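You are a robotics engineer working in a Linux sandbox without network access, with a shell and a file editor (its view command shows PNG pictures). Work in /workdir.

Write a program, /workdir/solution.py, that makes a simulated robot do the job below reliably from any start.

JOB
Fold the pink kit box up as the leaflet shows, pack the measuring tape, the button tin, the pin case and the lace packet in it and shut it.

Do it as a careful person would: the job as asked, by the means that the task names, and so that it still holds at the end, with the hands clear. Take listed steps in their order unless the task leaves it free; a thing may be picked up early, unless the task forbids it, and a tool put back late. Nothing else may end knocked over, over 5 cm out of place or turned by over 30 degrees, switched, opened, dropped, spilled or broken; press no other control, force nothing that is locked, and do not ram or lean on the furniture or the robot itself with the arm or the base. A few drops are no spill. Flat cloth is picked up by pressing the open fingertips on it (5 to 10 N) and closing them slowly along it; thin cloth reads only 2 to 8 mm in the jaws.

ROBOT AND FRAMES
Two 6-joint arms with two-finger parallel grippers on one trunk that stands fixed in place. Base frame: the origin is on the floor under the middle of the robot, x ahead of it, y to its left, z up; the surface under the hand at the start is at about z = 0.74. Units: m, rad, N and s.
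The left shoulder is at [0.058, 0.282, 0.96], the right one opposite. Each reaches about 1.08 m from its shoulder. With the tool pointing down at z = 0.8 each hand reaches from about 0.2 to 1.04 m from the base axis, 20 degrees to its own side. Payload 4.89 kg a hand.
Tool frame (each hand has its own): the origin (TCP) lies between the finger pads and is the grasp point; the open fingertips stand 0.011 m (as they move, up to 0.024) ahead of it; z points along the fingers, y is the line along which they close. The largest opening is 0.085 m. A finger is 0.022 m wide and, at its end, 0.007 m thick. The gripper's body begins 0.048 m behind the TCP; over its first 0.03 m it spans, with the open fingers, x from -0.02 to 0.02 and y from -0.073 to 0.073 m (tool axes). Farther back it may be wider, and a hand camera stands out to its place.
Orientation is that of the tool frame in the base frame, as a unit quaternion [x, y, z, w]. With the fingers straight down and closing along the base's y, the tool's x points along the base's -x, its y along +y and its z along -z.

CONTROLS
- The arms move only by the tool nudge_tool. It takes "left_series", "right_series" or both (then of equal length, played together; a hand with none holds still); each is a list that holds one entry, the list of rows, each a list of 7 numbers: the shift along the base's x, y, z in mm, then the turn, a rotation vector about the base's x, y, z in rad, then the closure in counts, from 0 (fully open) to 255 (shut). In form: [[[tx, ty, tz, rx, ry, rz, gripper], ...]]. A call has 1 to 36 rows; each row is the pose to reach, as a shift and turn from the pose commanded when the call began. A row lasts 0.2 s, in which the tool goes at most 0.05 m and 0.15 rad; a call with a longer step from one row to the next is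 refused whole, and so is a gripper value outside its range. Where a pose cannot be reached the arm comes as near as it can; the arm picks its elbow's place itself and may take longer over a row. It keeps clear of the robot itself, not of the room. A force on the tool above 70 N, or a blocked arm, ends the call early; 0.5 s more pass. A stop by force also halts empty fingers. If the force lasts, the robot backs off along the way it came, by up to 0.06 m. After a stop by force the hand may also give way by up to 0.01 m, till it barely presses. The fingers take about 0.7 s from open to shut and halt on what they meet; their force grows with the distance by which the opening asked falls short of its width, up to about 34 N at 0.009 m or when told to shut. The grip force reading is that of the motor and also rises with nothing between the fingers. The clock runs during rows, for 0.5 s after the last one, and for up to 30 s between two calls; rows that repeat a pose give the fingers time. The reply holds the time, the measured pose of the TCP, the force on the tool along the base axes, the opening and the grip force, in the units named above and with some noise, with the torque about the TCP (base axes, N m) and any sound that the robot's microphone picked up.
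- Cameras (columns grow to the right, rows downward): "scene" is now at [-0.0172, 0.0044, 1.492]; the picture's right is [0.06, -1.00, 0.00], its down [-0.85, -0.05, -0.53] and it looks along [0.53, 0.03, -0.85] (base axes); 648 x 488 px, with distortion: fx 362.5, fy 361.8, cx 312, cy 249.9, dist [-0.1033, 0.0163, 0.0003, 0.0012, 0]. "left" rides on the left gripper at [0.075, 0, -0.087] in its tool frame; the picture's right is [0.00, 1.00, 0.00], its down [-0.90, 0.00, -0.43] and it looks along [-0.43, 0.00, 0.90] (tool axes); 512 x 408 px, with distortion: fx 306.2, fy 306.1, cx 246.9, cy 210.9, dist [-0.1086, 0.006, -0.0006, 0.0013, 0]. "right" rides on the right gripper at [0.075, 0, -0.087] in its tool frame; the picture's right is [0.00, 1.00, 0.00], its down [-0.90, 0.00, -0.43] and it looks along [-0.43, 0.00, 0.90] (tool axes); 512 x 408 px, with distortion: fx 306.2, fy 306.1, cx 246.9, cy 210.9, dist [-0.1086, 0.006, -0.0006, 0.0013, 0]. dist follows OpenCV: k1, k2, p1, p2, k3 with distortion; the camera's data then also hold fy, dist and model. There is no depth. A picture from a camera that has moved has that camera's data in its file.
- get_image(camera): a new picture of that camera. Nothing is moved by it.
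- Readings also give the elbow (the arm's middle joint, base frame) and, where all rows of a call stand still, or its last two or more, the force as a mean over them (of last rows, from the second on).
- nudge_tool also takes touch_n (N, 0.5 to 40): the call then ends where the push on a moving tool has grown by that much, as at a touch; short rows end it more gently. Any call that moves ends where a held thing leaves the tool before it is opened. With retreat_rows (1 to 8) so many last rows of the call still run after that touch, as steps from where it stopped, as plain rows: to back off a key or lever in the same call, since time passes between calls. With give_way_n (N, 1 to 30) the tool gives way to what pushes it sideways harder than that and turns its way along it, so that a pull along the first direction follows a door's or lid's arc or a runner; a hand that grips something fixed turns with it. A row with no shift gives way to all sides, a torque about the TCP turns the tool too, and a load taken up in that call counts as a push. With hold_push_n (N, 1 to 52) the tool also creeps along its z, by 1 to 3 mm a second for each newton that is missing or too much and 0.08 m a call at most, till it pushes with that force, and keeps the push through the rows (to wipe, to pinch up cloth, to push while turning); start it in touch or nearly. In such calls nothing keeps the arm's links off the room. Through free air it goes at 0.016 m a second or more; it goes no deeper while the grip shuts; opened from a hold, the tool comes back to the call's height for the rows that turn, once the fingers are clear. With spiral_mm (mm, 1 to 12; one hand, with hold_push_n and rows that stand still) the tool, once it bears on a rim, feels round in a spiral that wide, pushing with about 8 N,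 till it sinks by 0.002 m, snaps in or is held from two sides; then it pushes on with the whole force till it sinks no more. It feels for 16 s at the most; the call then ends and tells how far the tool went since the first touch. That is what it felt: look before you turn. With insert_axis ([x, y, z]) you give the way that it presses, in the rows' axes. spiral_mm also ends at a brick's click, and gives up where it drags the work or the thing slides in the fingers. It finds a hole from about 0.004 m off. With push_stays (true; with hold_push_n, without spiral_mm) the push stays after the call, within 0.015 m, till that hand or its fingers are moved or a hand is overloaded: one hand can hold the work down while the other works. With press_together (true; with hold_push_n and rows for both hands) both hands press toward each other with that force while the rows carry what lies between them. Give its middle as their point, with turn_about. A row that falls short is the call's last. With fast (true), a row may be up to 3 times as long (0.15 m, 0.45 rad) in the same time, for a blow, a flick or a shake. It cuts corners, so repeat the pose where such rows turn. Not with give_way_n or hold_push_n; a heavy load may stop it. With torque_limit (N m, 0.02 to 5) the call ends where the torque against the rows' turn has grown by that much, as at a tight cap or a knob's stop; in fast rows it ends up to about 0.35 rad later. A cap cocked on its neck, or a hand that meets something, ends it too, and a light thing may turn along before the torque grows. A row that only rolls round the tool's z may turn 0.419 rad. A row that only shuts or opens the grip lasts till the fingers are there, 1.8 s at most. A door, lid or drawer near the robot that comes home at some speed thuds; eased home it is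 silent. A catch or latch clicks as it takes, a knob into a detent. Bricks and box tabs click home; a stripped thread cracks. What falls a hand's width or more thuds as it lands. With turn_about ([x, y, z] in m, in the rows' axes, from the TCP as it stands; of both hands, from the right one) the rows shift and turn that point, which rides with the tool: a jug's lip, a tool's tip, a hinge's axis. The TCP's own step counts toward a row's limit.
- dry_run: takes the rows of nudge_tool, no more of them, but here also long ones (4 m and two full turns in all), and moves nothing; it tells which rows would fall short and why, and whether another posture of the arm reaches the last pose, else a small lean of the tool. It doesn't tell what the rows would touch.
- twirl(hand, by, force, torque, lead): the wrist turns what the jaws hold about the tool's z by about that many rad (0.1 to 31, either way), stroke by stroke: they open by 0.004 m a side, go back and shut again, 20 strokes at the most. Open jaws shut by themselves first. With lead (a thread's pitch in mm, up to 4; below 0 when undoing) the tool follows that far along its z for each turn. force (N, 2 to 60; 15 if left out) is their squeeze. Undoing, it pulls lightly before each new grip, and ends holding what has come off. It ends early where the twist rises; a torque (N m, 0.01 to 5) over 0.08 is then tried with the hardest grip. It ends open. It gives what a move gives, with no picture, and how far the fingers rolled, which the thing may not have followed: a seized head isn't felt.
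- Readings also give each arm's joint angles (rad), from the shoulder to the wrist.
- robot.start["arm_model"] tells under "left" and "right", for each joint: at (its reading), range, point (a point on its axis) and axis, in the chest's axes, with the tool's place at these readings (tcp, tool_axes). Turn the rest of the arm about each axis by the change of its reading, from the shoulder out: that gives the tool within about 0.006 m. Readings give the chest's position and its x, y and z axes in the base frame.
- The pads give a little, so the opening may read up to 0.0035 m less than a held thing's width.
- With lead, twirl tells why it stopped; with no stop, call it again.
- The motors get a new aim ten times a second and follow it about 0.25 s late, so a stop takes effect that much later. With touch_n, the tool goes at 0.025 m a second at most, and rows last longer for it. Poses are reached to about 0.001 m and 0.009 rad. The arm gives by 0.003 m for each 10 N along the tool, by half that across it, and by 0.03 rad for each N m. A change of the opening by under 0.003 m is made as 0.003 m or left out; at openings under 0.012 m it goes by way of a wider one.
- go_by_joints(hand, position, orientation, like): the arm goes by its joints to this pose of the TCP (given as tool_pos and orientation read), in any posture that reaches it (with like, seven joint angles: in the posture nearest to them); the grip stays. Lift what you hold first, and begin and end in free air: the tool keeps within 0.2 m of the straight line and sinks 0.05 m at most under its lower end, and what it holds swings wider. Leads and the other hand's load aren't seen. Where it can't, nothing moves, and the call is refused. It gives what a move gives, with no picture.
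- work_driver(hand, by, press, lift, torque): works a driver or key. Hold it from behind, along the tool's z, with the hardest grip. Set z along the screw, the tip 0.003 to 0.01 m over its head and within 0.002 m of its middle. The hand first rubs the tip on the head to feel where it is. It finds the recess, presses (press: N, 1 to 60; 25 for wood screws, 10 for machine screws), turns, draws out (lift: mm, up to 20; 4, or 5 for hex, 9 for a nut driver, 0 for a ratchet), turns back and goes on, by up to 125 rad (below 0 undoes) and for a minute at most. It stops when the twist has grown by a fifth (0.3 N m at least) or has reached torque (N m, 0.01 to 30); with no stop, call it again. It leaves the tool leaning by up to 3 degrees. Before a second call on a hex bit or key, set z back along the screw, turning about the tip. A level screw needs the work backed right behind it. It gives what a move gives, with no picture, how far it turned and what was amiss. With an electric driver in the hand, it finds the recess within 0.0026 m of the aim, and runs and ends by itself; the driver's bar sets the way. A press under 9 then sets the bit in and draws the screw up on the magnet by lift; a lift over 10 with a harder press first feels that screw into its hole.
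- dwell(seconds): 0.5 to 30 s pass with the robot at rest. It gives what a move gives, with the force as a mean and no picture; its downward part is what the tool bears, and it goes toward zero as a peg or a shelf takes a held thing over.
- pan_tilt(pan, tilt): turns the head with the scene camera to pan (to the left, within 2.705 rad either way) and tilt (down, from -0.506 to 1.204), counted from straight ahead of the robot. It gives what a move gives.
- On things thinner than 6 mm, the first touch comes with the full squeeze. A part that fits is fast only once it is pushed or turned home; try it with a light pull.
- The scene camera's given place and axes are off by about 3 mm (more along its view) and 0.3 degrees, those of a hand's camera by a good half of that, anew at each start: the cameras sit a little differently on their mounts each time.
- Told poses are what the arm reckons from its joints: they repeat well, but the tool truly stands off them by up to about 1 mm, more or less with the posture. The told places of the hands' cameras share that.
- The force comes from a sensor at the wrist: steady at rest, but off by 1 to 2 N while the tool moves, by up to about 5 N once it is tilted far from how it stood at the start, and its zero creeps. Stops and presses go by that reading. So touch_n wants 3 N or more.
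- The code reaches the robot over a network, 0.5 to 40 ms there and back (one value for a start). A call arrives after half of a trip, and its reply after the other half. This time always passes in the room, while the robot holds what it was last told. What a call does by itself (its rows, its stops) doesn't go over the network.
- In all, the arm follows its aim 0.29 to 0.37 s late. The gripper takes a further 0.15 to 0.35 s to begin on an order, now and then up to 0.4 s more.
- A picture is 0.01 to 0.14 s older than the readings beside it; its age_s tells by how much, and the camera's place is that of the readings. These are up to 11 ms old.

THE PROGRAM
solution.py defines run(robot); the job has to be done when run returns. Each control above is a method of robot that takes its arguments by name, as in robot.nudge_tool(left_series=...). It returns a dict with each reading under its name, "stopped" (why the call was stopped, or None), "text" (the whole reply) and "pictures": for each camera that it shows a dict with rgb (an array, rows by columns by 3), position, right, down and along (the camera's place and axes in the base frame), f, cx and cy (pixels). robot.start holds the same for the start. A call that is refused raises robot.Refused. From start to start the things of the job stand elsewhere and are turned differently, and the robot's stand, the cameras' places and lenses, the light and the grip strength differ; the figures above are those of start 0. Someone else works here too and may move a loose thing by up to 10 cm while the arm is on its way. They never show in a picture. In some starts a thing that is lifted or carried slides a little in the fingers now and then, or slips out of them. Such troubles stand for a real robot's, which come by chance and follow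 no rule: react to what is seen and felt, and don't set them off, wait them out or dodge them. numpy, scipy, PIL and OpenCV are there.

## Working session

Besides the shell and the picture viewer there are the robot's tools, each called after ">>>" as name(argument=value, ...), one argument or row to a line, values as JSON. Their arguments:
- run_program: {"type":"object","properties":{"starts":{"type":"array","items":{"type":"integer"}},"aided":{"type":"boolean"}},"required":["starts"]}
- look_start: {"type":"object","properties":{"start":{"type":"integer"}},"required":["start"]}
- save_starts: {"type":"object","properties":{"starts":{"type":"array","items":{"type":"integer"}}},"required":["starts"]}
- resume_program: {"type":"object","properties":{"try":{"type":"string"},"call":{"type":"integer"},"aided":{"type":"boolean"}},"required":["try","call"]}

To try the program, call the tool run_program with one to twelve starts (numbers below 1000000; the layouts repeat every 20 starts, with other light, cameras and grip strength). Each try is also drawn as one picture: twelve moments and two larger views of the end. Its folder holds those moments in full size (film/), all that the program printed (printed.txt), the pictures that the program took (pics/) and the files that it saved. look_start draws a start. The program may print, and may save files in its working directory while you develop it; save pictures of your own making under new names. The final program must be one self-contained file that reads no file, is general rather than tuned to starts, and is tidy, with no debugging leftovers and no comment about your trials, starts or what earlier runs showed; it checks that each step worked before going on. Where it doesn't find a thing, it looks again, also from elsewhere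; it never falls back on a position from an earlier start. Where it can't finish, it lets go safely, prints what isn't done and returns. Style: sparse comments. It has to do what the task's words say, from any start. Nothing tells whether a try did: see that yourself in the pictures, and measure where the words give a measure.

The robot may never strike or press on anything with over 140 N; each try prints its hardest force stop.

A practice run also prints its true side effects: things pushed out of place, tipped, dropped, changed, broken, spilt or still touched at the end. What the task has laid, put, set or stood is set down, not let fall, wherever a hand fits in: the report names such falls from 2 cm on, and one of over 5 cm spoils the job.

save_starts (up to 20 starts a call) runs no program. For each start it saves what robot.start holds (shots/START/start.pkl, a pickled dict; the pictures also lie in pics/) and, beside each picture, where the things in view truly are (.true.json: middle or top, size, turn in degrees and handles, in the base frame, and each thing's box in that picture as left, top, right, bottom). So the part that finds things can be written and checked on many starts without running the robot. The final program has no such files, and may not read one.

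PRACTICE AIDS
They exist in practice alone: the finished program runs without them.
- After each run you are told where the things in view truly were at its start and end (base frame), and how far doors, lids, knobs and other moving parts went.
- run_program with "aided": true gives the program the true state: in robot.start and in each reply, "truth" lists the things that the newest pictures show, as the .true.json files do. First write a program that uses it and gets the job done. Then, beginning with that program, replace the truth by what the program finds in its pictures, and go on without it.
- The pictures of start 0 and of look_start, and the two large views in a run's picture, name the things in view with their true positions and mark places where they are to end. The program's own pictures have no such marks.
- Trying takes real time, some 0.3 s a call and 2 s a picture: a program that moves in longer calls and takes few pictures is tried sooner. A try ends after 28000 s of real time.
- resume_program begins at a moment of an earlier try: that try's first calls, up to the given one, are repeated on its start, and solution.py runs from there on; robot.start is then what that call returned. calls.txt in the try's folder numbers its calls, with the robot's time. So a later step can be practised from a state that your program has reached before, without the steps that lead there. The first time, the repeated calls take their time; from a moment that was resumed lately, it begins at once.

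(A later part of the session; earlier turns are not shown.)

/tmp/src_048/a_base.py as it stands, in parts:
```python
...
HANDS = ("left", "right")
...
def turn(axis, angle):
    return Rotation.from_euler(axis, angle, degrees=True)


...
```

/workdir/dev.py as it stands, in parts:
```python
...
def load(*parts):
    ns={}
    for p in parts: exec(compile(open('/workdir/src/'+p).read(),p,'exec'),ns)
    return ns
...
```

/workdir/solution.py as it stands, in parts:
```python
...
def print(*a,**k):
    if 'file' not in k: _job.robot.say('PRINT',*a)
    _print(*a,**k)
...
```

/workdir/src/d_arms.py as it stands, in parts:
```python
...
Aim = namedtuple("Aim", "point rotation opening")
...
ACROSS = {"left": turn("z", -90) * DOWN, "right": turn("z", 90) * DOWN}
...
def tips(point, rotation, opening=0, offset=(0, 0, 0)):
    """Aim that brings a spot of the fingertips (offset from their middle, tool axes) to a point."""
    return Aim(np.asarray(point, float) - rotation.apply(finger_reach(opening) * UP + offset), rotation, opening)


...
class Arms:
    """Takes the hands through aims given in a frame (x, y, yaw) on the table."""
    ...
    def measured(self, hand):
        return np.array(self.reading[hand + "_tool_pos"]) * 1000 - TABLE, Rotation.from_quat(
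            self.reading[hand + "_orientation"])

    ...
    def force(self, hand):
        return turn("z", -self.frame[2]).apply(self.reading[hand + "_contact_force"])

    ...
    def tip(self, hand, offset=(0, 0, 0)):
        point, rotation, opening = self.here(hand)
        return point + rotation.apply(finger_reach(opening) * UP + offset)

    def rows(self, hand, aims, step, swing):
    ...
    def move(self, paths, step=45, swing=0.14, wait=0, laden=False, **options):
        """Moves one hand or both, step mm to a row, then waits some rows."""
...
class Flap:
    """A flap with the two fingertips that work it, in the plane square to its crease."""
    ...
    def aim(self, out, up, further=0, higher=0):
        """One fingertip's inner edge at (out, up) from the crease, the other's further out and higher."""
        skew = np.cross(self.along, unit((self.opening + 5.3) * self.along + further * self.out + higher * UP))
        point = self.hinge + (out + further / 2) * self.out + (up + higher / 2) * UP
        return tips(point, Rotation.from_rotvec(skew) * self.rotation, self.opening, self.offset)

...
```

```bash
cd /workdir && sed -n '/== front wall/,/== .*wing/p' runs/056_start53/moves.txt | sed -e 's/ \(nbe\|fbe\|bw\|ns\|fs\|l\|f\|nwg\|fwg\)=[-0-9]*//g' | cut -c1-150 | tail -n +8
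```

```text
105 220.8 lift_edge lF[-2.2  5.1 30.4]@[ 0.5 15.5  8.4] r[  -0.2 -163.9   59.2] F[-0.2 -5.   1.8] o40.5 iw=14 wt=19 fw=26 nfe=85 ffe=86
106 224.3 roll_wall lF[-2.5  4.8 30.9]@[ 0.5 15.5  8.4] r[  0.  -91.7  86.1] F[ 1.2 -1.9  1. ] o0.0 iw=7 wt=18 fw=81 ffe=88 nfe=88
107 232.2 roll_wall lF[-2.1  3.9 30.8]@[ 0.6 15.3  8.4] r[  0.1 -36.8  23.2] F[1.2 5.4 2. ] o0.0 iw=39 wt=97 fw=88 ffe=90 nfe=90
108 234.1 roll_wall lF[-1.9  1.3 30.6]@[ 0.6 14.8  8.3] r[  0.2 -51.6  19.3] F[ 0.6 10.1 -0.7] o0.0 iw=62 wt=97 fw=89 ffe=90 nfe=90
109 235.9 _pf2 l[ 0.9 14.6  7.9] F[-4.6  0.7 50.6] o52.4 iw=62 wt=97 fw=89 ffe=90 nfe=90
110 240 ! ['stopped in row 17 (left hand): the force on the tool passed its limit at 70 N (the readings are from after the']
110 239.8 push_foot lF[-0.9 -0.3  5.9]@[ 1.7 13.1  9.5] r[ -0.2 -53.4   8.7] F[0.2 2.2 1.7] o0.0 iw=74 fw=89 wt=88 nfe=90 ffe=90
111 241.7 push_foot l[ 2.2 13.6  9. ] F[-3.3  0.1 25.1] o49.6 iw=65 fw=88 wt=88 nfe=90 ffe=90
112 243 ! ['stopped in row 3 (right hand): the held thing left the tool; the commanded pose is now the measured one']
112 242.9 front_wall lF[-3.7  1.2 25.4]@[ 2.2 13.6  9. ] r[ -0.3 -41.2   5.9] F[ 1.  -1.   1.5] o0.0 iw=38 fw=50 ffe=86 nfe=85 wt=56
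113 243.8 front_wall lF[-3.1  0.5 25.3]@[ 2.2 13.6  9. ] r[ -0.1 -42.1   6.4] F[ 0.1 -0.1  0.5] o0.0 iw=38 fw=50 ffe=86 nfe=85 wt=56
114 246.7 push_foot lF[-3.1  0.4 25.3]@[ 2.2 13.5  8.9] r[ -0.1 -74.4   6.2] F[0.7 0.1 0.2] o0.0 fw=50 iw=38 wt=56 ffe=86 nfe=85
115 248.3 front_wall lF[-3.3  0.8 25.2]@[ 2.2 13.6  8.8] r[  0.6 -77.7  56.7] F[0.7 0.2 0. ] o0.0 iw=37 wt=55 fw=46 ffe=86 nfe=85
116 250.0 front_wall lF[-3.   0.1 25.2]@[ 2.2 13.5  8.9] r[ -0.2 -78.   41.2] F[ 0.7 -0.2  1.1] o0.0 iw=37 wt=55 fw=46 ffe=86 nfe=85
117 251.5 front_wall lF[-3.1  0.2 25.4]@[ 2.2 13.5  8.9] r[ -0.3 -48.4  17. ] F[0.5 0.1 0.4] o0.0 iw=37 fw=46 wt=54 ffe=86 nfe=85
118 252.9 front_wall lF[-3.4  0.1 25.6]@[ 2.2 13.6  8.9] r[ -0.3 -42.2   6.6] F[ 1.  -0.1  0.6] o0.0 fw=46 iw=37 ffe=86 nfe=85 wt=54
119 255.8 push_foot lF[-2.9  0.4 25.3]@[ 2.3 13.5  8.9] r[  0.1 -74.1   6.3] F[1.2 0.8 0. ] o0.0 fw=46 iw=37 wt=54 ffe=86 nfe=85
120 257.5 front_wall lF[-1.2 -0.4 23.8]@[ 2.3 13.5  8.9] r[  0.1 -78.2  56.2] F[0.9 0.6 0.6] o0.0 iw=37 wt=54 fw=46 ffe=86 nfe=85
121 259.2 front_wall lF[-1.1 -1.1 24.6]@[ 2.4 13.6  8.8] r[  0.  -78.2  41.4] F[0.7 0.1 0.6] o0.0 iw=37 wt=54 fw=46 ffe=86 nfe=85
122 260.6 front_wall lF[-1.5 -1.3 24.2]@[ 2.2 13.6  8.9] r[  0.2 -48.3  17.2] F[ 1.2  0.1 -0.1] o0.0 iw=37 fw=46 wt=54 ffe=86 nfe=85
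123 261.9 front_wall lF[-1.  -1.2 24.2]@[ 2.3 13.7  8.8] r[ -0.1 -42.6   6.6] F[0.9 0.3 0.5] o0.0 fw=46 iw=37 ffe=86 nfe=85 wt=54
124 264.8 push_foot lF[-1.1 -0.8 24.3]@[ 2.3 13.7  8.8] r[  0.4 -74.5   6.6] F[0.9 0.6 0.2] o0.0 fw=46 iw=37 wt=54 ffe=86 nfe=85
125 266.5 front_wall lF[-1.3 -0.2 23.8]@[ 2.2 13.6  8.9] r[  0.3 -78.   56. ] F[0.9 0.2 0.7] o0.0 iw=37 wt=54 fw=46 ffe=86 nfe=85
126 268.2 front_wall lF[-1.1 -0.6 24.4]@[ 2.3 13.7  8.8] r[  0.  -78.2  40.9] F[1.3 0.  0.2] o0.0 iw=37 wt=54 fw=46 ffe=86 nfe=85
127 269.6 front_wall lF[-1.1 -1.3 24.1]@[ 2.2 13.6  8.9] r[ -0.  -48.3  17.5] F[0.4 0.  0.6] o0.0 iw=37 fw=46 wt=54 ffe=86 nfe=85
128 273.3 look lF[-1.4 -0.4 24.5]@[ 2.3 13.7  8.8] r[ 48.6 -55.3 225.3] F[ 1.1  0.4 -0.1] o85.3 ffe=86 nfe=85 fw=46 iw=37 wt=54
129 273 see True 207 [398.1 133.3  -0.4] [ 1.1 -0.7 -0.4] iw=30/37 fw*=48/46
129 273 PRINT front wall: not right yet
130 276.9 roll_wall lF[-1.6 -1.2 24.5]@[ 1.  23.9  9. ] r[  -0.  -197.7   59. ] F[0.5 0.2 0.7] o0.0 wt=54 iw=37 fw=46 ffe=86
131 284.8 roll_wall lF[-1.1 -0.8 24. ]@[ 1.1 23.9  8.9] r[  0.2 -65.8  58.9] F[ 0.7 -0.6  0.4] o0.0 iw=42 wt=65 fw=62 ffe=86 nfe=86
132 289.9 roll_wall lF[-1.  -1.  24.4]@[ 1.2 23.9  8.9] r[ -0.4 -54.8  18.8] F[ 0.3  5.4 -1.5] o0.0 iw=85 wt=81 fw=89 ffe=90 nfe=90
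133 294.8 push_foot lF[ -0.1 -11.9  25. ]@[ 1.1 20.7  9. ] r[  0.2 -67.2  10.1] F[-1.7 19.3  4.9] o0.0 iw=109 fw=90 wt=70 ffe=90 nfe=90
134 296.5 front_wall lF[-0.6 -9.5 25.3]@[ 1.1 21.3  8.9] r[ -0.1 -42.4   6. ] F[ 0.6 -0.3  0.4] o0.0 iw=99 fw=90 wt=80 ffe=90 nfe=90
135 299 ! ['heard: click, click']
135 299.3 push_foot lF[ -1.1 -10.8  25.1]@[ 1.1 21.1  9. ] r[  0.4 -68.2   6.3] F[ 1.  18.6  0.2] o0.0 iw=99 fw=90 wt=82 ffe=90 nfe=90
136 301.0 front_wall lF[-1.1 -7.4 25.3]@[ 1.  21.7  9.1] r[  0.3 -78.4  56.2] F[0.5 0.3 0.3] o0.0 wt=82 iw=97 fw=90 ffe=90 nfe=90
137 302.7 front_wall lF[-0.2 -7.6 24.1]@[ 1.  21.8  9.1] r[  0.3 -77.2  50.2] F[-3.7 -2.7 22.6] o0.0 wt=88 iw=92 fw=90 ffe=90 nfe=90
138 306.4 look lF[-1.2 -6.8 24.7]@[ 1.  22.1  9.1] r[ 47.9 -55.7 224.7] F[ 0.5 -0.4 -0.3] o85.3 iw=91 wt=88 fw=89 ffe=90 nfe=90
139 306 see True 135 [398.1 129.2  -0.8] [1.1 0.2 0.2] nfe=83/90/86 fw*=89/89
139 306 == near wing real 411
```

View /workdir/runs/054_start29/film.png

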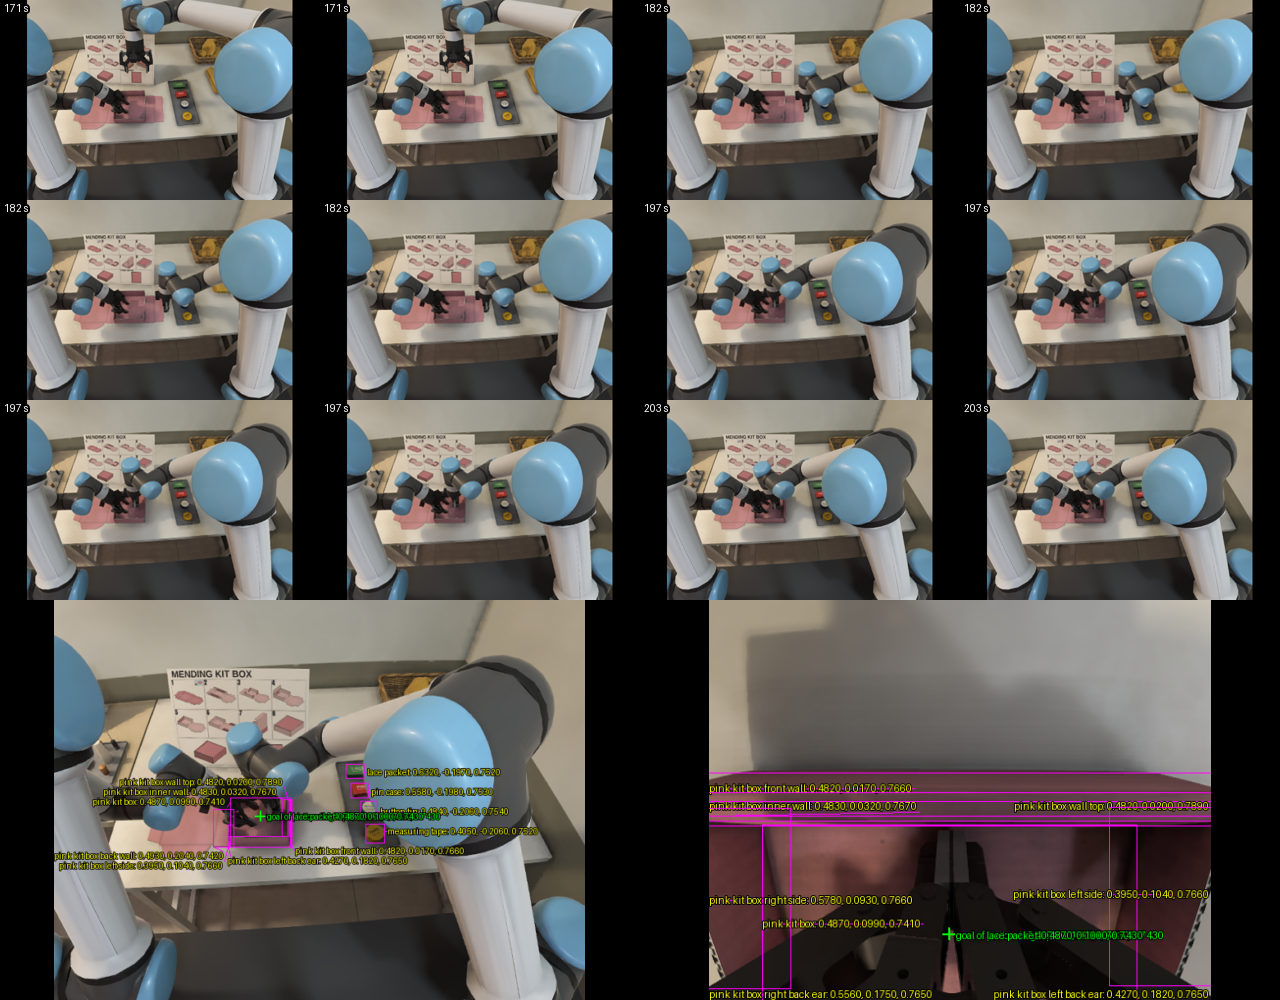

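```bash
cd /workdir && cat > exp.py <<'E'
import sys,pickle
# exp.py run shift body.py
s=pickle.load(open(f'runs/{sys.argv[1]}/state_front_wall.pkl','rb'))
src=open('src/a_base.py').read()+open('src/d_arms.py').read()+f'''
np.set_printoptions(precision=1, suppress=True, linewidth=200)
def run(robot):
    A=Arms(robot); A.frame=np.array({list(map(float,s['frame']))})
    wall=Flap("right", "front wall", (0, -182), 100.5, ACROSS["right"]); wall.hinge=wall.hinge+{sys.argv[2]}*wall.out; wall.opening=0
    A.aim["right"]=A.rows("right",[wall.aim(-36,19)],1e4,10)[-1]
    def show(tag=''):
        T={{t['name'][13:]:t['now'] for t in A.reading.get('truth') or [] if 'now' in t}}
        print(tag,*[f"{{h[0]}}{{A.tip(h)}} F{{A.force(h)}}" for h in HANDS],*[f"{{n[0]}}={{T.get(n,-1):.0f}}" for n in ('front wall','wall top','inner wall')],A.clicks)
    def mv(aims,step=3,hand='right',**o):
        try: A.move({{hand:aims}},step,**o); show()
        except Stopped as e: show(str(e)[:34]); return False
        return True
    def foot(y,z,lean=-10): return tips((0, y, z), turn("x", lean) * ACROSS["right"], 0, (11, 0, 0))
    back,low,home=foot(-54,12),foot(-53,8),foot(-85,8)
    over = [wall.aim(-44, 17), wall.aim(-45, 70), wall.aim(-14.5, 70)]
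    show()
'''+''.join('    '+l for l in sys.stdin)
open('solution.py','w').write(src)
E
python exp.py 056_start54 -1.3 <<'E'
mv([over[0],back,low,home])
E
```

```text
(no output)
```

>>> resume_program(
  try="056_start54",
  call=80,
  aided=true,
)

```text
start 54: the program ran to its end; ended at 189 s after 1 calls; force stops 1, the hardest at 70 N; side effects: kit box is still touched; picture: runs/057_start54/film.png
truly, at the start (base frame, m): pink kit box middle [0.524, 0.149, 0.741], turned -13.0 degrees; measuring tape middle [0.747, -0.152, 0.752], turned 129.0 degrees; pink kit box inside top [0.524, 0.15, 0.743], turned -13.0 degrees; button tin middle [0.671, -0.175, 0.754], turned 101.0 degrees; pin case middle [0.603, -0.204, 0.753], turned 113.0 degrees; lace packet middle [0.532, -0.226, 0.752], turned 106.0 degrees; folded yellow t-shirt middle [0.712, -0.445, 0.771], turned -89.0 degrees; notions tray middle [0.638, -0.19, 0.745], turned 109.0 degrees; pink kit box back wall middle [0.547, 0.252, 0.741], turned to -0.0 degrees (shut 90.0, open 0.0); pink kit box right side middle [0.637, 0.123, 0.741], turned to 0.0 degrees (shut 90.0, open 0.0); pink kit box front wall middle [0.501, 0.045, 0.741], turned to -0.0 degrees (shut 90.0, open 0.0); folded yellow t-shirt middle [0.722, -0.441, 0.75], turned -91.0 degrees; pink kit box left side middle [0.411, 0.174, 0.741], turned to 0.0 degrees (shut 90.0, open 0.0); pink kit box right back ear middle [0.66, 0.226, 0.741], turned to 0.0 degrees (shut 90.0, open 0.0); pink kit box wall top middle [0.494, 0.019, 0.741], turned to -0.0 degrees (shut 90.0, open 0.0); pink kit box right front ear middle [0.613, 0.018, 0.741], turned to -0.0 degrees (shut 90.0, open 0.0)
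truly, at the end (base frame, m): pink kit box middle [0.527, 0.147, 0.741], turned -13.0 degrees; measuring tape middle [0.747, -0.152, 0.752], turned 129.0 degrees; pink kit box inside top [0.528, 0.148, 0.743], turned -13.0 degrees; button tin middle [0.671, -0.175, 0.754], turned 101.0 degrees; pin case middle [0.603, -0.204, 0.753], turned 113.0 degrees; lace packet middle [0.532, -0.226, 0.752], turned 106.0 degrees; pink kit box inner wall middle [0.512, 0.08, 0.767], turned to 73.0 degrees (shut 90.0, open 0.0); pink kit box front wall middle [0.509, 0.067, 0.766], turned to 88.5 degrees (shut 90.0, open 0.0); pink kit box wall top middle [0.51, 0.069, 0.79], turned to 88.7 degrees (shut 90.0, open 0.0); pink kit box left front ear middle [0.449, 0.084, 0.766], turned to 89.5 degrees (shut 90.0, open 0.0); pink kit box right front ear middle [0.571, 0.056, 0.766], turned to 89.5 degrees (shut 90.0, open 0.0); pink kit box back wall middle [0.551, 0.25, 0.742], turned to 0.2 degrees (shut 90.0, open 0.0); pink kit box right back ear middle [0.608, 0.211, 0.766], turned to 84.8 degrees (shut 90.0, open 0.0); pink kit box left back ear middle [0.482, 0.24, 0.766], turned to 84.7 degrees (shut 90.0, open 0.0); pink kit box right side middle [0.616, 0.126, 0.766], turned to 89.8 degrees (shut 90.0, open 0.0); pink kit box left side middle [0.438, 0.167, 0.766], turned to 89.9 degrees (shut 90.0, open 0.0)
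truly, parts that move: pink kit box back wall turns from 90 (shut) to 0 (open) degrees: -0 at the start, -0 to 0.2 on the way, 0.2 at the end; pink kit box right side turns from 90 (shut) to 0 (open) degrees: 0 at the start, 0 to 145.7 on the way, 89.8 at the end; pink kit box front wall turns from 90 (shut) to 0 (open) degrees: -0 at the start, -0 to 90.8 on the way, 88.5 at the end; pink kit box left side turns from 90 (shut) to 0 (open) degrees: 0 at the start, 0 to 146.9 on the way, 89.9 at the end; pink kit box right back ear turns from 90 (shut) to 0 (open) degrees: 0 at the start, -26.4 to 155.2 on the way, 84.8 at the end; pink kit box wall top turns from 90 (shut) to 0 (open) degrees: -0 at the start, -0 to 97 on the way, 88.7 at the end; pink kit box right front ear turns from 90 (shut) to 0 (open) degrees: -0 at the start, -26.5 to 152.2 on the way, 89.5 at the end; pink kit box lid flap turns from 90 (shut) to 0 (open) degrees: 0 at the start, 0 to 0 on the way, 0 at the end
 l[ 1.9 15.3  7.7] F[-3.6 -3.7 51.1] r[ -0.1 -51.   19.2] F[ 0.6 10.3 -1.4] f=89 w=97 i=62 0
stopped in row 16 (left hand): the l[ 2.  15.7  9. ] F[-0.1 -0.1  5.3] r[ -0.1 -50.    8. ] F[0.6 1.7 1.3] f=88 w=88 i=73 0
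```

```bash
cd /workdir && python exp.py 056_start54 -1.3 <<'E'
mv([over[0],back,low,foot(-64.6,8)])
for y in np.arange(-66,-86,-1.5):
    if not mv([foot(y,8)]): break
E
```

```text
(no output)
```

>>> resume_program(
  try="056_start54",
  call=80,
  aided=true,
)

```text
start 54: the program ran to its end; ended at 201 s after 15 calls; force stops 0; side effects: kit box is still touched; kit box inner is still touched; picture: runs/058_start54/film.png
truly, at the start (base frame, m): pink kit box middle [0.524, 0.149, 0.741], turned -13.0 degrees; measuring tape middle [0.747, -0.152, 0.752], turned 129.0 degrees; pink kit box inside top [0.524, 0.15, 0.743], turned -13.0 degrees; button tin middle [0.671, -0.175, 0.754], turned 101.0 degrees; pin case middle [0.603, -0.204, 0.753], turned 113.0 degrees; lace packet middle [0.532, -0.226, 0.752], turned 106.0 degrees; folded yellow t-shirt middle [0.712, -0.445, 0.771], turned -89.0 degrees; notions tray middle [0.638, -0.19, 0.745], turned 109.0 degrees; pink kit box back wall middle [0.547, 0.252, 0.741], turned to -0.0 degrees (shut 90.0, open 0.0); pink kit box right side middle [0.637, 0.123, 0.741], turned to 0.0 degrees (shut 90.0, open 0.0); pink kit box front wall middle [0.501, 0.045, 0.741], turned to -0.0 degrees (shut 90.0, open 0.0); folded yellow t-shirt middle [0.722, -0.441, 0.75], turned -91.0 degrees; pink kit box left side middle [0.411, 0.174, 0.741], turned to 0.0 degrees (shut 90.0, open 0.0); pink kit box right back ear middle [0.66, 0.226, 0.741], turned to 0.0 degrees (shut 90.0, open 0.0); pink kit box wall top middle [0.494, 0.019, 0.741], turned to -0.0 degrees (shut 90.0, open 0.0); pink kit box right front ear middle [0.613, 0.018, 0.741], turned to -0.0 degrees (shut 90.0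, open 0.0)
truly, at the end (base frame, m): pink kit box middle [0.527, 0.145, 0.741], turned -13.0 degrees; measuring tape middle [0.747, -0.152, 0.752], turned 129.0 degrees; pink kit box inside top [0.528, 0.147, 0.743], turned -13.0 degrees; pink kit box inner wall middle [0.51, 0.072, 0.768], turned to 105.6 degrees (shut 90.0, open 0.0); pink kit box front wall middle [0.509, 0.066, 0.766], turned to 89.8 degrees (shut 90.0, open 0.0); pink kit box wall top middle [0.51, 0.069, 0.79], turned to 74.8 degrees (shut 90.0, open 0.0); pink kit box back wall middle [0.551, 0.248, 0.741], turned to 0.3 degrees (shut 90.0, open 0.0); pink kit box left back ear middle [0.482, 0.238, 0.765], turned to 84.7 degrees (shut 90.0, open 0.0); pink kit box right back ear middle [0.608, 0.209, 0.765], turned to 84.9 degrees (shut 90.0, open 0.0); pink kit box left side middle [0.438, 0.166, 0.766], turned to 89.8 degrees (shut 90.0, open 0.0); pink kit box right side middle [0.616, 0.125, 0.766], turned to 89.8 degrees (shut 90.0, open 0.0); pink kit box lid middle [0.573, 0.346, 0.742], turned to -0.2 degrees (shut 90.0, open 0.0); pink kit box left lid wing middle [0.471, 0.373, 0.742], turned to 0.0 degrees (shut 90.0, open 0.0); pink kit box lid flap middle [0.595, 0.44, 0.742], turned to 0.0 degrees (shut 90.0, open 0.0); box leaflet middle [0.826, 0.212, 0.873], turned -89.0 degrees; notions tray middle [0.638, -0.19, 0.745], turned 109.0 degrees
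truly, parts that move: pink kit box back wall turns from 90 (shut) to 0 (open) degrees: -0 at the start, -0 to 0.3 on the way, 0.3 at the end; pink kit box right side turns from 90 (shut) to 0 (open) degrees: 0 at the start, 0 to 90 on the way, 89.8 at the end; pink kit box front wall turns from 90 (shut) to 0 (open) degrees: -0 at the start, -0 to 89.8 on the way, 89.8 at the end; pink kit box left side turns from 90 (shut) to 0 (open) degrees: 0 at the start, 0 to 90 on the way, 89.8 at the end; pink kit box right back ear turns from 90 (shut) to 0 (open) degrees: 0 at the start, 0 to 84.9 on the way, 84.9 at the end; pink kit box wall top turns from 90 (shut) to 0 (open) degrees: -0 at the start, -0 to 96.7 on the way, 74.8 at the end; pink kit box right front ear turns from 90 (shut) to 0 (open) degrees: -0 at the start, -0 to -0 on the way, -0 at the end; pink kit box inner wall turns from 90 (shut) to 0 (open) degrees: 62.2 at the start, 62.2 to 108.8 on the way, 105.6 at the end
 l[ 1.9 15.3  7.7] F[-3.6 -3.7 51.1] r[ -0.1 -51.   19.2] F[ 0.6 10.3 -1.4] f=89 w=97 i=62 0
 l[ 2.  15.3  7.7] F[-3.6 -3.9 51.1] r[ -0.2 -47.6   6.3] F[-0.  17.3 -1.3] f=89 w=94 i=66 0
 l[ 2.1 15.1  7.7] F[-3.3 -4.1 51. ] r[  0.  -50.4   7.6] F[ 0.6 12.8  2.3] f=89 w=88 i=76 0
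 l[ 2.1 15.   7.7] F[-3.5 -4.  50.7] r[  0.  -50.8   7.6] F[ 0.9 16.6  2.7] f=89 w=87 i=77 0
 l[ 2.1 15.   7.7] F[-3.5 -3.8 51.1] r[ -0.1 -52.3   7.4] F[ 0.3 17.2  2.7] f=89 w=83 i=82 0
 l[ 2.1 14.9  7.7] F[-3.7 -4.2 51.1] r[  0.3 -53.6   7.6] F[ 0.  18.   2.9] f=89 w=80 i=87 0
 l[ 2.1 14.9  7.8] F[-3.4 -4.7 50.8] r[  0.1 -55.1   7.6] F[-0.6 17.7  2.7] f=89 w=77 i=92 0
 l[ 2.2 14.8  7.8] F[-3.2 -4.7 50.8] r[  0.1 -56.4   7.3] F[-0.6 17.3  2.7] f=89 w=74 i=96 0
 l[ 2.1 14.8  7.8] F[-3.3 -4.8 51. ] r[  0.3 -58.4   7.6] F[-0.7 15.8  2.9] f=89 w=72 i=101 0
 l[ 2.1 14.8  7.8] F[-3.4 -4.7 50.8] r[  0.6 -60.4   7.6] F[-0.5 15.   2.5] f=90 w=70 i=106 0
 l[ 2.1 14.8  7.8] F[-3.2 -4.9 50.9] r[  0.3 -62.1   7.4] F[-0.6 15.4  3.5] f=90 w=70 i=109 0
 l[ 2.1 14.7  7.8] F[-3.3 -5.7 51.2] r[  0.4 -63.5   6.9] F[ 0.  15.2  0. ] f=90 w=74 i=106 0
 l[ 2.1 14.6  7.8] F[-3.1 -5.6 51.3] r[  0.4 -63.5   6.8] F[ 0.2 18.  -0.1] f=90 w=74 i=106 0
 l[ 2.1 14.4  7.8] F[-3.1 -6.8 51.4] r[  0.2 -64.    6.9] F[ 1.8 23.9 -1.6] f=90 w=75 i=106 0
 l[ 2.1 13.6  7.9] F[-3.  -8.5 51.7] r[  0.2 -64.6   6.7] F[ 2.2 26.5 -2. ] f=90 w=75 i=106 0
 l[ 2.2 13.1  7.8] F[ -2.7 -10.8  52.2] r[  0.4 -65.5   6.9] F[ 2.4 29.4 -2.3] f=90 w=75 i=106 0
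```

```bash
cd /workdir && python exp.py 056_start54 -1.3 <<'E'
mv([over[0],back,low,foot(-59,8)])
mv([home],1)
E
```

```text
(no output)
```

>>> resume_program(
  try="056_start54",
  call=80,
  aided=true,
)

```text
start 54: the program ran to its end; ended at 194 s after 2 calls; force stops 0; side effects: kit box is still touched; kit box inner is still touched; picture: runs/059_start54/film.png
truly, at the start (base frame, m): pink kit box middle [0.524, 0.149, 0.741], turned -13.0 degrees; measuring tape middle [0.747, -0.152, 0.752], turned 129.0 degrees; pink kit box inside top [0.524, 0.15, 0.743], turned -13.0 degrees; button tin middle [0.671, -0.175, 0.754], turned 101.0 degrees; pin case middle [0.603, -0.204, 0.753], turned 113.0 degrees; lace packet middle [0.532, -0.226, 0.752], turned 106.0 degrees; folded yellow t-shirt middle [0.712, -0.445, 0.771], turned -89.0 degrees; notions tray middle [0.638, -0.19, 0.745], turned 109.0 degrees; pink kit box back wall middle [0.547, 0.252, 0.741], turned to -0.0 degrees (shut 90.0, open 0.0); pink kit box right side middle [0.637, 0.123, 0.741], turned to 0.0 degrees (shut 90.0, open 0.0); pink kit box front wall middle [0.501, 0.045, 0.741], turned to -0.0 degrees (shut 90.0, open 0.0); folded yellow t-shirt middle [0.722, -0.441, 0.75], turned -91.0 degrees; pink kit box left side middle [0.411, 0.174, 0.741], turned to 0.0 degrees (shut 90.0, open 0.0); pink kit box right back ear middle [0.66, 0.226, 0.741], turned to 0.0 degrees (shut 90.0, open 0.0); pink kit box wall top middle [0.494, 0.019, 0.741], turned to -0.0 degrees (shut 90.0, open 0.0); pink kit box right front ear middle [0.613, 0.018, 0.741], turned to -0.0 degrees (shut 90.0, open 0.0)
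truly, at the end (base frame, m): pink kit box middle [0.527, 0.146, 0.741], turned -13.0 degrees; measuring tape middle [0.747, -0.152, 0.752], turned 129.0 degrees; pink kit box inside top [0.528, 0.148, 0.743], turned -13.0 degrees; pink kit box inner wall middle [0.51, 0.073, 0.768], turned to 106.8 degrees (shut 90.0, open 0.0); pink kit box front wall middle [0.509, 0.066, 0.766], turned to 89.8 degrees (shut 90.0, open 0.0); pink kit box wall top middle [0.51, 0.07, 0.791], turned to 73.4 degrees (shut 90.0, open 0.0); pink kit box back wall middle [0.551, 0.249, 0.741], turned to 0.3 degrees (shut 90.0, open 0.0); pink kit box right back ear middle [0.608, 0.21, 0.765], turned to 84.9 degrees (shut 90.0, open 0.0); pink kit box left back ear middle [0.482, 0.239, 0.765], turned to 84.7 degrees (shut 90.0, open 0.0); pink kit box left side middle [0.438, 0.167, 0.766], turned to 89.9 degrees (shut 90.0, open 0.0); pink kit box right side middle [0.616, 0.126, 0.766], turned to 89.8 degrees (shut 90.0, open 0.0); pink kit box lid middle [0.573, 0.347, 0.742], turned to -0.2 degrees (shut 90.0, open 0.0); pink kit box left lid wing middle [0.471, 0.374, 0.742], turned to 0.0 degrees (shut 90.0, open 0.0); pink kit box lid flap middle [0.595, 0.441, 0.742], turned to 0.0 degrees (shut 90.0, open 0.0); box leaflet middle [0.826, 0.212, 0.873], turned -89.0 degrees; notions tray middle [0.638, -0.19, 0.745], turned 109.0 degrees
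truly, parts that move: pink kit box back wall turns from 90 (shut) to 0 (open) degrees: -0 at the start, -0 to 0.3 on the way, 0.3 at the end; pink kit box right side turns from 90 (shut) to 0 (open) degrees: 0 at the start, 0 to 90 on the way, 89.8 at the end; pink kit box front wall turns from 90 (shut) to 0 (open) degrees: -0 at the start, -0 to 89.8 on the way, 89.8 at the end; pink kit box left side turns from 90 (shut) to 0 (open) degrees: 0 at the start, 0 to 90 on the way, 89.9 at the end; pink kit box right back ear turns from 90 (shut) to 0 (open) degrees: 0 at the start, 0 to 84.9 on the way, 84.9 at the end; pink kit box wall top turns from 90 (shut) to 0 (open) degrees: -0 at the start, -0 to 96.7 on the way, 73.4 at the end; pink kit box right front ear turns from 90 (shut) to 0 (open) degrees: -0 at the start, -0 to -0 on the way, -0 at the end; pink kit box inner wall turns from 90 (shut) to 0 (open) degrees: 62.2 at the start, 62.2 to 106.9 on the way, 106.8 at the end
 l[ 1.9 15.3  7.7] F[-3.6 -3.7 51.1] r[ -0.1 -51.   19.2] F[ 0.6 10.3 -1.4] f=89 w=97 i=62 0
 l[ 2.  15.3  7.7] F[-3.7 -3.5 50.8] r[ -0.4 -46.2   5.3] F[ 1.2  6.3 -0.2] f=89 w=97 i=62 0
 l[ 2.3 13.8  8. ] F[-2.9 -8.6 51.6] r[  0.1 -64.8   7.3] F[ 1.2 28.2 -0.5] f=90 w=73 i=107 0
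```

```bash
cd /workdir && python exp.py 056_start54 -1.3 <<'E'
mv([over[0],back,low,foot(-59,8)])
mv([home],5)
E
```

```text
(no output)
```

>>> resume_program(
  try="056_start54",
  call=80,
  aided=true,
)

```text
start 54: the program ran to its end; ended at 190 s after 2 calls; force stops 1, the hardest at 70 N; side effects: kit box is still touched; picture: runs/060_start54/film.png
truly, at the start (base frame, m): pink kit box middle [0.524, 0.149, 0.741], turned -13.0 degrees; measuring tape middle [0.747, -0.152, 0.752], turned 129.0 degrees; pink kit box inside top [0.524, 0.15, 0.743], turned -13.0 degrees; button tin middle [0.671, -0.175, 0.754], turned 101.0 degrees; pin case middle [0.603, -0.204, 0.753], turned 113.0 degrees; lace packet middle [0.532, -0.226, 0.752], turned 106.0 degrees; folded yellow t-shirt middle [0.712, -0.445, 0.771], turned -89.0 degrees; notions tray middle [0.638, -0.19, 0.745], turned 109.0 degrees; pink kit box back wall middle [0.547, 0.252, 0.741], turned to -0.0 degrees (shut 90.0, open 0.0); pink kit box right side middle [0.637, 0.123, 0.741], turned to 0.0 degrees (shut 90.0, open 0.0); pink kit box front wall middle [0.501, 0.045, 0.741], turned to -0.0 degrees (shut 90.0, open 0.0); folded yellow t-shirt middle [0.722, -0.441, 0.75], turned -91.0 degrees; pink kit box left side middle [0.411, 0.174, 0.741], turned to 0.0 degrees (shut 90.0, open 0.0); pink kit box right back ear middle [0.66, 0.226, 0.741], turned to 0.0 degrees (shut 90.0, open 0.0); pink kit box wall top middle [0.494, 0.019, 0.741], turned to -0.0 degrees (shut 90.0, open 0.0); pink kit box right front ear middle [0.613, 0.018, 0.741], turned to -0.0 degrees (shut 90.0, open 0.0)
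truly, at the end (base frame, m): pink kit box middle [0.527, 0.146, 0.741], turned -13.0 degrees; measuring tape middle [0.747, -0.152, 0.752], turned 129.0 degrees; pink kit box inside top [0.527, 0.148, 0.743], turned -13.0 degrees; pink kit box inner wall middle [0.512, 0.078, 0.768], turned to 85.9 degrees (shut 90.0, open 0.0); pink kit box front wall middle [0.509, 0.066, 0.766], turned to 88.6 degrees (shut 90.0, open 0.0); pink kit box wall top middle [0.51, 0.069, 0.79], turned to 80.3 degrees (shut 90.0, open 0.0); pink kit box back wall middle [0.551, 0.249, 0.742], turned to 0.3 degrees (shut 90.0, open 0.0); pink kit box right back ear middle [0.608, 0.21, 0.766], turned to 84.8 degrees (shut 90.0, open 0.0); pink kit box left back ear middle [0.482, 0.239, 0.766], turned to 84.7 degrees (shut 90.0, open 0.0); pink kit box right side middle [0.616, 0.126, 0.766], turned to 89.8 degrees (shut 90.0, open 0.0); pink kit box left side middle [0.438, 0.166, 0.766], turned to 89.8 degrees (shut 90.0, open 0.0); pink kit box lid middle [0.573, 0.347, 0.742], turned to -0.3 degrees (shut 90.0, open 0.0); pink kit box left lid wing middle [0.471, 0.374, 0.742], turned to 0.0 degrees (shut 90.0, open 0.0); pink kit box lid flap middle [0.594, 0.441, 0.742], turned to 0.0 degrees (shut 90.0, open 0.0); box leaflet middle [0.826, 0.212, 0.873], turned -89.0 degrees; notions tray middle [0.638, -0.19, 0.745], turned 109.0 degrees
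truly, parts that move: pink kit box back wall turns from 90 (shut) to 0 (open) degrees: -0 at the start, -0 to 0.3 on the way, 0.3 at the end; pink kit box right side turns from 90 (shut) to 0 (open) degrees: 0 at the start, 0 to 90 on the way, 89.8 at the end; pink kit box front wall turns from 90 (shut) to 0 (open) degrees: -0 at the start, -0 to 88.7 on the way, 88.6 at the end; pink kit box left side turns from 90 (shut) to 0 (open) degrees: 0 at the start, 0 to 90 on the way, 89.8 at the end; pink kit box right back ear turns from 90 (shut) to 0 (open) degrees: 0 at the start, 0 to 84.9 on the way, 84.8 at the end; pink kit box wall top turns from 90 (shut) to 0 (open) degrees: -0 at the start, -0 to 96.7 on the way, 80.3 at the end; pink kit box right front ear turns from 90 (shut) to 0 (open) degrees: -0 at the start, -0 to -0 on the way, -0 at the end; pink kit box inner wall turns from 90 (shut) to 0 (open) degrees: 62.2 at the start, 62.2 to 86.6 on the way, 85.9 at the end
 l[ 1.9 15.3  7.7] F[-3.6 -3.7 51.1] r[ -0.1 -51.   19.2] F[ 0.6 10.3 -1.4] f=89 w=97 i=62 0
 l[ 2.  15.3  7.7] F[-3.7 -3.5 50.8] r[ -0.4 -46.2   5.3] F[ 1.2  6.3 -0.2] f=89 w=97 i=62 0
stopped in row 5 (left hand): the  l[ 2.3 15.1  9. ] F[-2.6 -0.2  8.6] r[  0.5 -54.1   6.4] F[ 0.4  1.1 -0.1] f=89 w=80 i=87 0
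```

```bash
cd /workdir && python exp.py 056_start54 0 <<'E'
A.frame=np.array([525.3,139.1,-13.0]); A.aim['right']=Aim(*A.measured('right'),85.3)
mv([wall.aim(105,120),wall.aim(105,51),wall.aim(50,51)],45)
for p in ((20,51),(5,51),(-10,51),(-20,51),(-30,51),(-40,46),(-48,36),(-52,25),(-47,17),(-42,17),(-36,19)):
    if not mv([wall.aim(*p)],4): break
mv([over[0],back,low,foot(-59,8)])
mv([home],1)
mv([back,low],10); mv([home],2)
mv([back, *over[1:], wall.aim(-14.5, 56)],45)
mv([wall.aim(-14.5, 41)])
E
```

```text
(no output)
```

>>> resume_program(
  try="056_start54",
  call=115,
  aided=true,
)

```text
start 54: the program ran to its end; ended at 303 s after 18 calls; force stops 2, the hardest at 72 N; side effects: kit box is still touched; kit box roll is still touched; picture: runs/061_start54/film.png
truly, at the start (base frame, m): pink kit box middle [0.524, 0.149, 0.741], turned -13.0 degrees; measuring tape middle [0.747, -0.152, 0.752], turned 129.0 degrees; pink kit box inside top [0.524, 0.15, 0.743], turned -13.0 degrees; button tin middle [0.671, -0.175, 0.754], turned 101.0 degrees; pin case middle [0.603, -0.204, 0.753], turned 113.0 degrees; lace packet middle [0.532, -0.226, 0.752], turned 106.0 degrees; folded yellow t-shirt middle [0.712, -0.445, 0.771], turned -89.0 degrees; notions tray middle [0.638, -0.19, 0.745], turned 109.0 degrees; pink kit box back wall middle [0.547, 0.252, 0.741], turned to -0.0 degrees (shut 90.0, open 0.0); pink kit box right side middle [0.637, 0.123, 0.741], turned to 0.0 degrees (shut 90.0, open 0.0); pink kit box front wall middle [0.501, 0.045, 0.741], turned to -0.0 degrees (shut 90.0, open 0.0); folded yellow t-shirt middle [0.722, -0.441, 0.75], turned -91.0 degrees; pink kit box left side middle [0.411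, 0.174, 0.741], turned to 0.0 degrees (shut 90.0, open 0.0); pink kit box right back ear middle [0.66, 0.226, 0.741], turned to 0.0 degrees (shut 90.0, open 0.0); pink kit box wall top middle [0.494, 0.019, 0.741], turned to -0.0 degrees (shut 90.0, open 0.0); pink kit box right front ear middle [0.613, 0.018, 0.741], turned to -0.0 degrees (shut 90.0, open 0.0)
truly, at the end (base frame, m): pink kit box middle [0.527, 0.136, 0.741], turned -13.0 degrees; measuring tape middle [0.747, -0.152, 0.752], turned 129.0 degrees; pink kit box inside top [0.527, 0.138, 0.743], turned -13.0 degrees; button tin middle [0.671, -0.175, 0.754], turned 101.0 degrees; pin case middle [0.603, -0.204, 0.753], turned 113.0 degrees; lace packet middle [0.532, -0.226, 0.752], turned 106.0 degrees; pink kit box wall top middle [0.509, 0.06, 0.79], turned to 87.0 degrees (shut 90.0, open 0.0); pink kit box inner wall middle [0.51, 0.064, 0.766], turned to 92.2 degrees (shut 90.0, open 0.0); pink kit box front wall middle [0.508, 0.057, 0.766], turned to 90.5 degrees (shut 90.0, open 0.0); pink kit box back wall middle [0.551, 0.239, 0.741], turned to 0.2 degrees (shut 90.0, open 0.0); pink kit box right back ear middle [0.609, 0.199, 0.766], turned to 84.7 degrees (shut 90.0, open 0.0); pink kit box left back ear middle [0.482, 0.23, 0.766], turned to 84.5 degrees (shut 90.0, open 0.0); pink kit box right side middle [0.616, 0.115, 0.766], turned to 89.1 degrees (shut 90.0, open 0.0); pink kit box left side middle [0.438, 0.157, 0.766], turned to 89.2 degrees (shut 90.0, open 0.0); pink kit box lid middle [0.575, 0.337, 0.742], turned to -0.2 degrees (shut 90.0, open 0.0); pink kit box right lid wing middle [0.678, 0.315, 0.742], turned to 0.0 degrees (shut 90.0, open 0.0)
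truly, parts that move: pink kit box back wall turns from 90 (shut) to 0 (open) degrees: -0 at the start, -0 to 0.3 on the way, 0.2 at the end; pink kit box right side turns from 90 (shut) to 0 (open) degrees: 0 at the start, 0 to 92.2 on the way, 89.1 at the end; pink kit box front wall turns from 90 (shut) to 0 (open) degrees: -0 at the start, -0 to 90.6 on the way, 90.5 at the end; pink kit box left side turns from 90 (shut) to 0 (open) degrees: 0 at the start, 0 to 90.3 on the way, 89.2 at the end; pink kit box right back ear turns from 90 (shut) to 0 (open) degrees: 0 at the start, 0 to 84.9 on the way, 84.7 at the end; pink kit box wall top turns from 90 (shut) to 0 (open) degrees: -0 at the start, -0 to 96.7 on the way, 87 at the end; pink kit box right front ear turns from 90 (shut) to 0 (open) degrees: -0 at the start, -0 to -0 on the way, -0 at the end; pink kit box inner wall turns from 90 (shut) to 0 (open) degrees: 62.2 at the start, 47.8 to 108.5 on the way, 92.2 at the end
 l[4.2 7.3 7.8] F[-5.5 -1.8 33.8] r[ 50.6 -65.9 223. ] F[0.1 0.  0.7] f=51 w=54 i=54 0
 l[ 1.6 15.5  7.9] F[-3.4 -1.9 31.4] r[   0.1 -142.2   50.9] F[ 0.3 -0.3  0.1] f=51 w=54 i=54 0
 l[ 1.6 15.6  7.9] F[-3.4 -1.3 31.4] r[  -0.1 -112.2   50.6] F[-0.  -0.4  0.3] f=51 w=54 i=54 0
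 l[ 1.7 15.6  7.9] F[-3.7 -1.3 31.1] r[  0.3 -97.2  52.2] F[ 1.1 -1.6  2.7] f=60 w=58 i=54 0
 l[ 1.7 15.7  7.9] F[-3.6 -0.8 31. ] r[ -0.2 -83.3  52.6] F[ 0.3 -3.5  5.8] f=72 w=60 i=52 0
 l[ 1.7 15.7  7.9] F[-3.2 -1.3 31. ] r[  0.1 -72.9  53.4] F[ 1.6 -2.5  5.6] f=81 w=60 i=49 0
 l[ 1.7 15.7  7.9] F[-3.4 -1.1 31.1] r[ -0.2 -62.8  52.8] F[ 1.4 -3.2  4.4] f=91 w=62 i=48 0
 l[ 1.7 15.6  7.9] F[-3.5 -1.1 31. ] r[  0.3 -52.5  46.7] F[ 0.3 -0.7  2. ] f=76 w=62 i=57 0
 l[ 1.7 15.8  7.9] F[-3.2 -0.9 30.7] r[  0.5 -44.   39.9] F[ 0.9 -0.2  8.1] f=78 w=52 i=74 0
 l[ 1.7 15.7  7.9] F[-3.3 -0.9 31.2] r[ -0.1 -39.8  27. ] F[1.7 0.8 3.2] f=84 w=55 i=83 0
 l[ 1.8 15.8  7.9] F[-3.4 -1.1 31. ] r[  0.  -44.8  17.2] F[0.5 2.2 1. ] f=87 w=68 i=85 0
 l[ 1.8 15.8  7.9] F[-3.4 -0.8 30.9] r[  0.  -49.7  17.1] F[-0.1  2.5  0.4] f=88 w=72 i=87 0
 l[ 1.8 15.8  7.9] F[-3.3 -1.1 31.1] r[ -0.2 -55.6  18.5] F[ 0.5  3.5 -0.5] f=89 w=76 i=91 0
 l[ 1.8 15.7  7.9] F[-3.4 -1.2 31.3] r[ -0.1 -47.6   4.7] F[0.7 3.  0.6] f=88 w=74 i=86 0
 l[ 1.9 12.4  8. ] F[ -2.2 -10.1  32.4] r[  0.3 -66.9   7.3] F[ 1.2 21.4 -0.2] f=90 w=72 i=108 0
 l[ 1.8 12.8  8.1] F[-2.2 -7.8 31.3] r[ -0.2 -41.8   7.5] F[ 0.6 -2.4  2. ] f=90 w=76 i=102 0
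 l[ 1.9 12.7  8. ] F[-2.4 -9.5 32.3] r[ -0.1 -66.7   6.4] F[ 1.9 20.2  0.4] f=90 w=79 i=102 0
 l[ 2.  12.9  8. ] F[-2.3 -7.6 31.3] r[  0.4 -78.2  56.2] F[ 0.  -0.6  0.5] f=90 w=79 i=100 0
 l[ 1.9 13.   8. ] F[-1.6 -7.3 30.3] r[  0.5 -76.9  50.1] F[-2.5 -3.1 19.8] f=90 w=87 i=92 2
```

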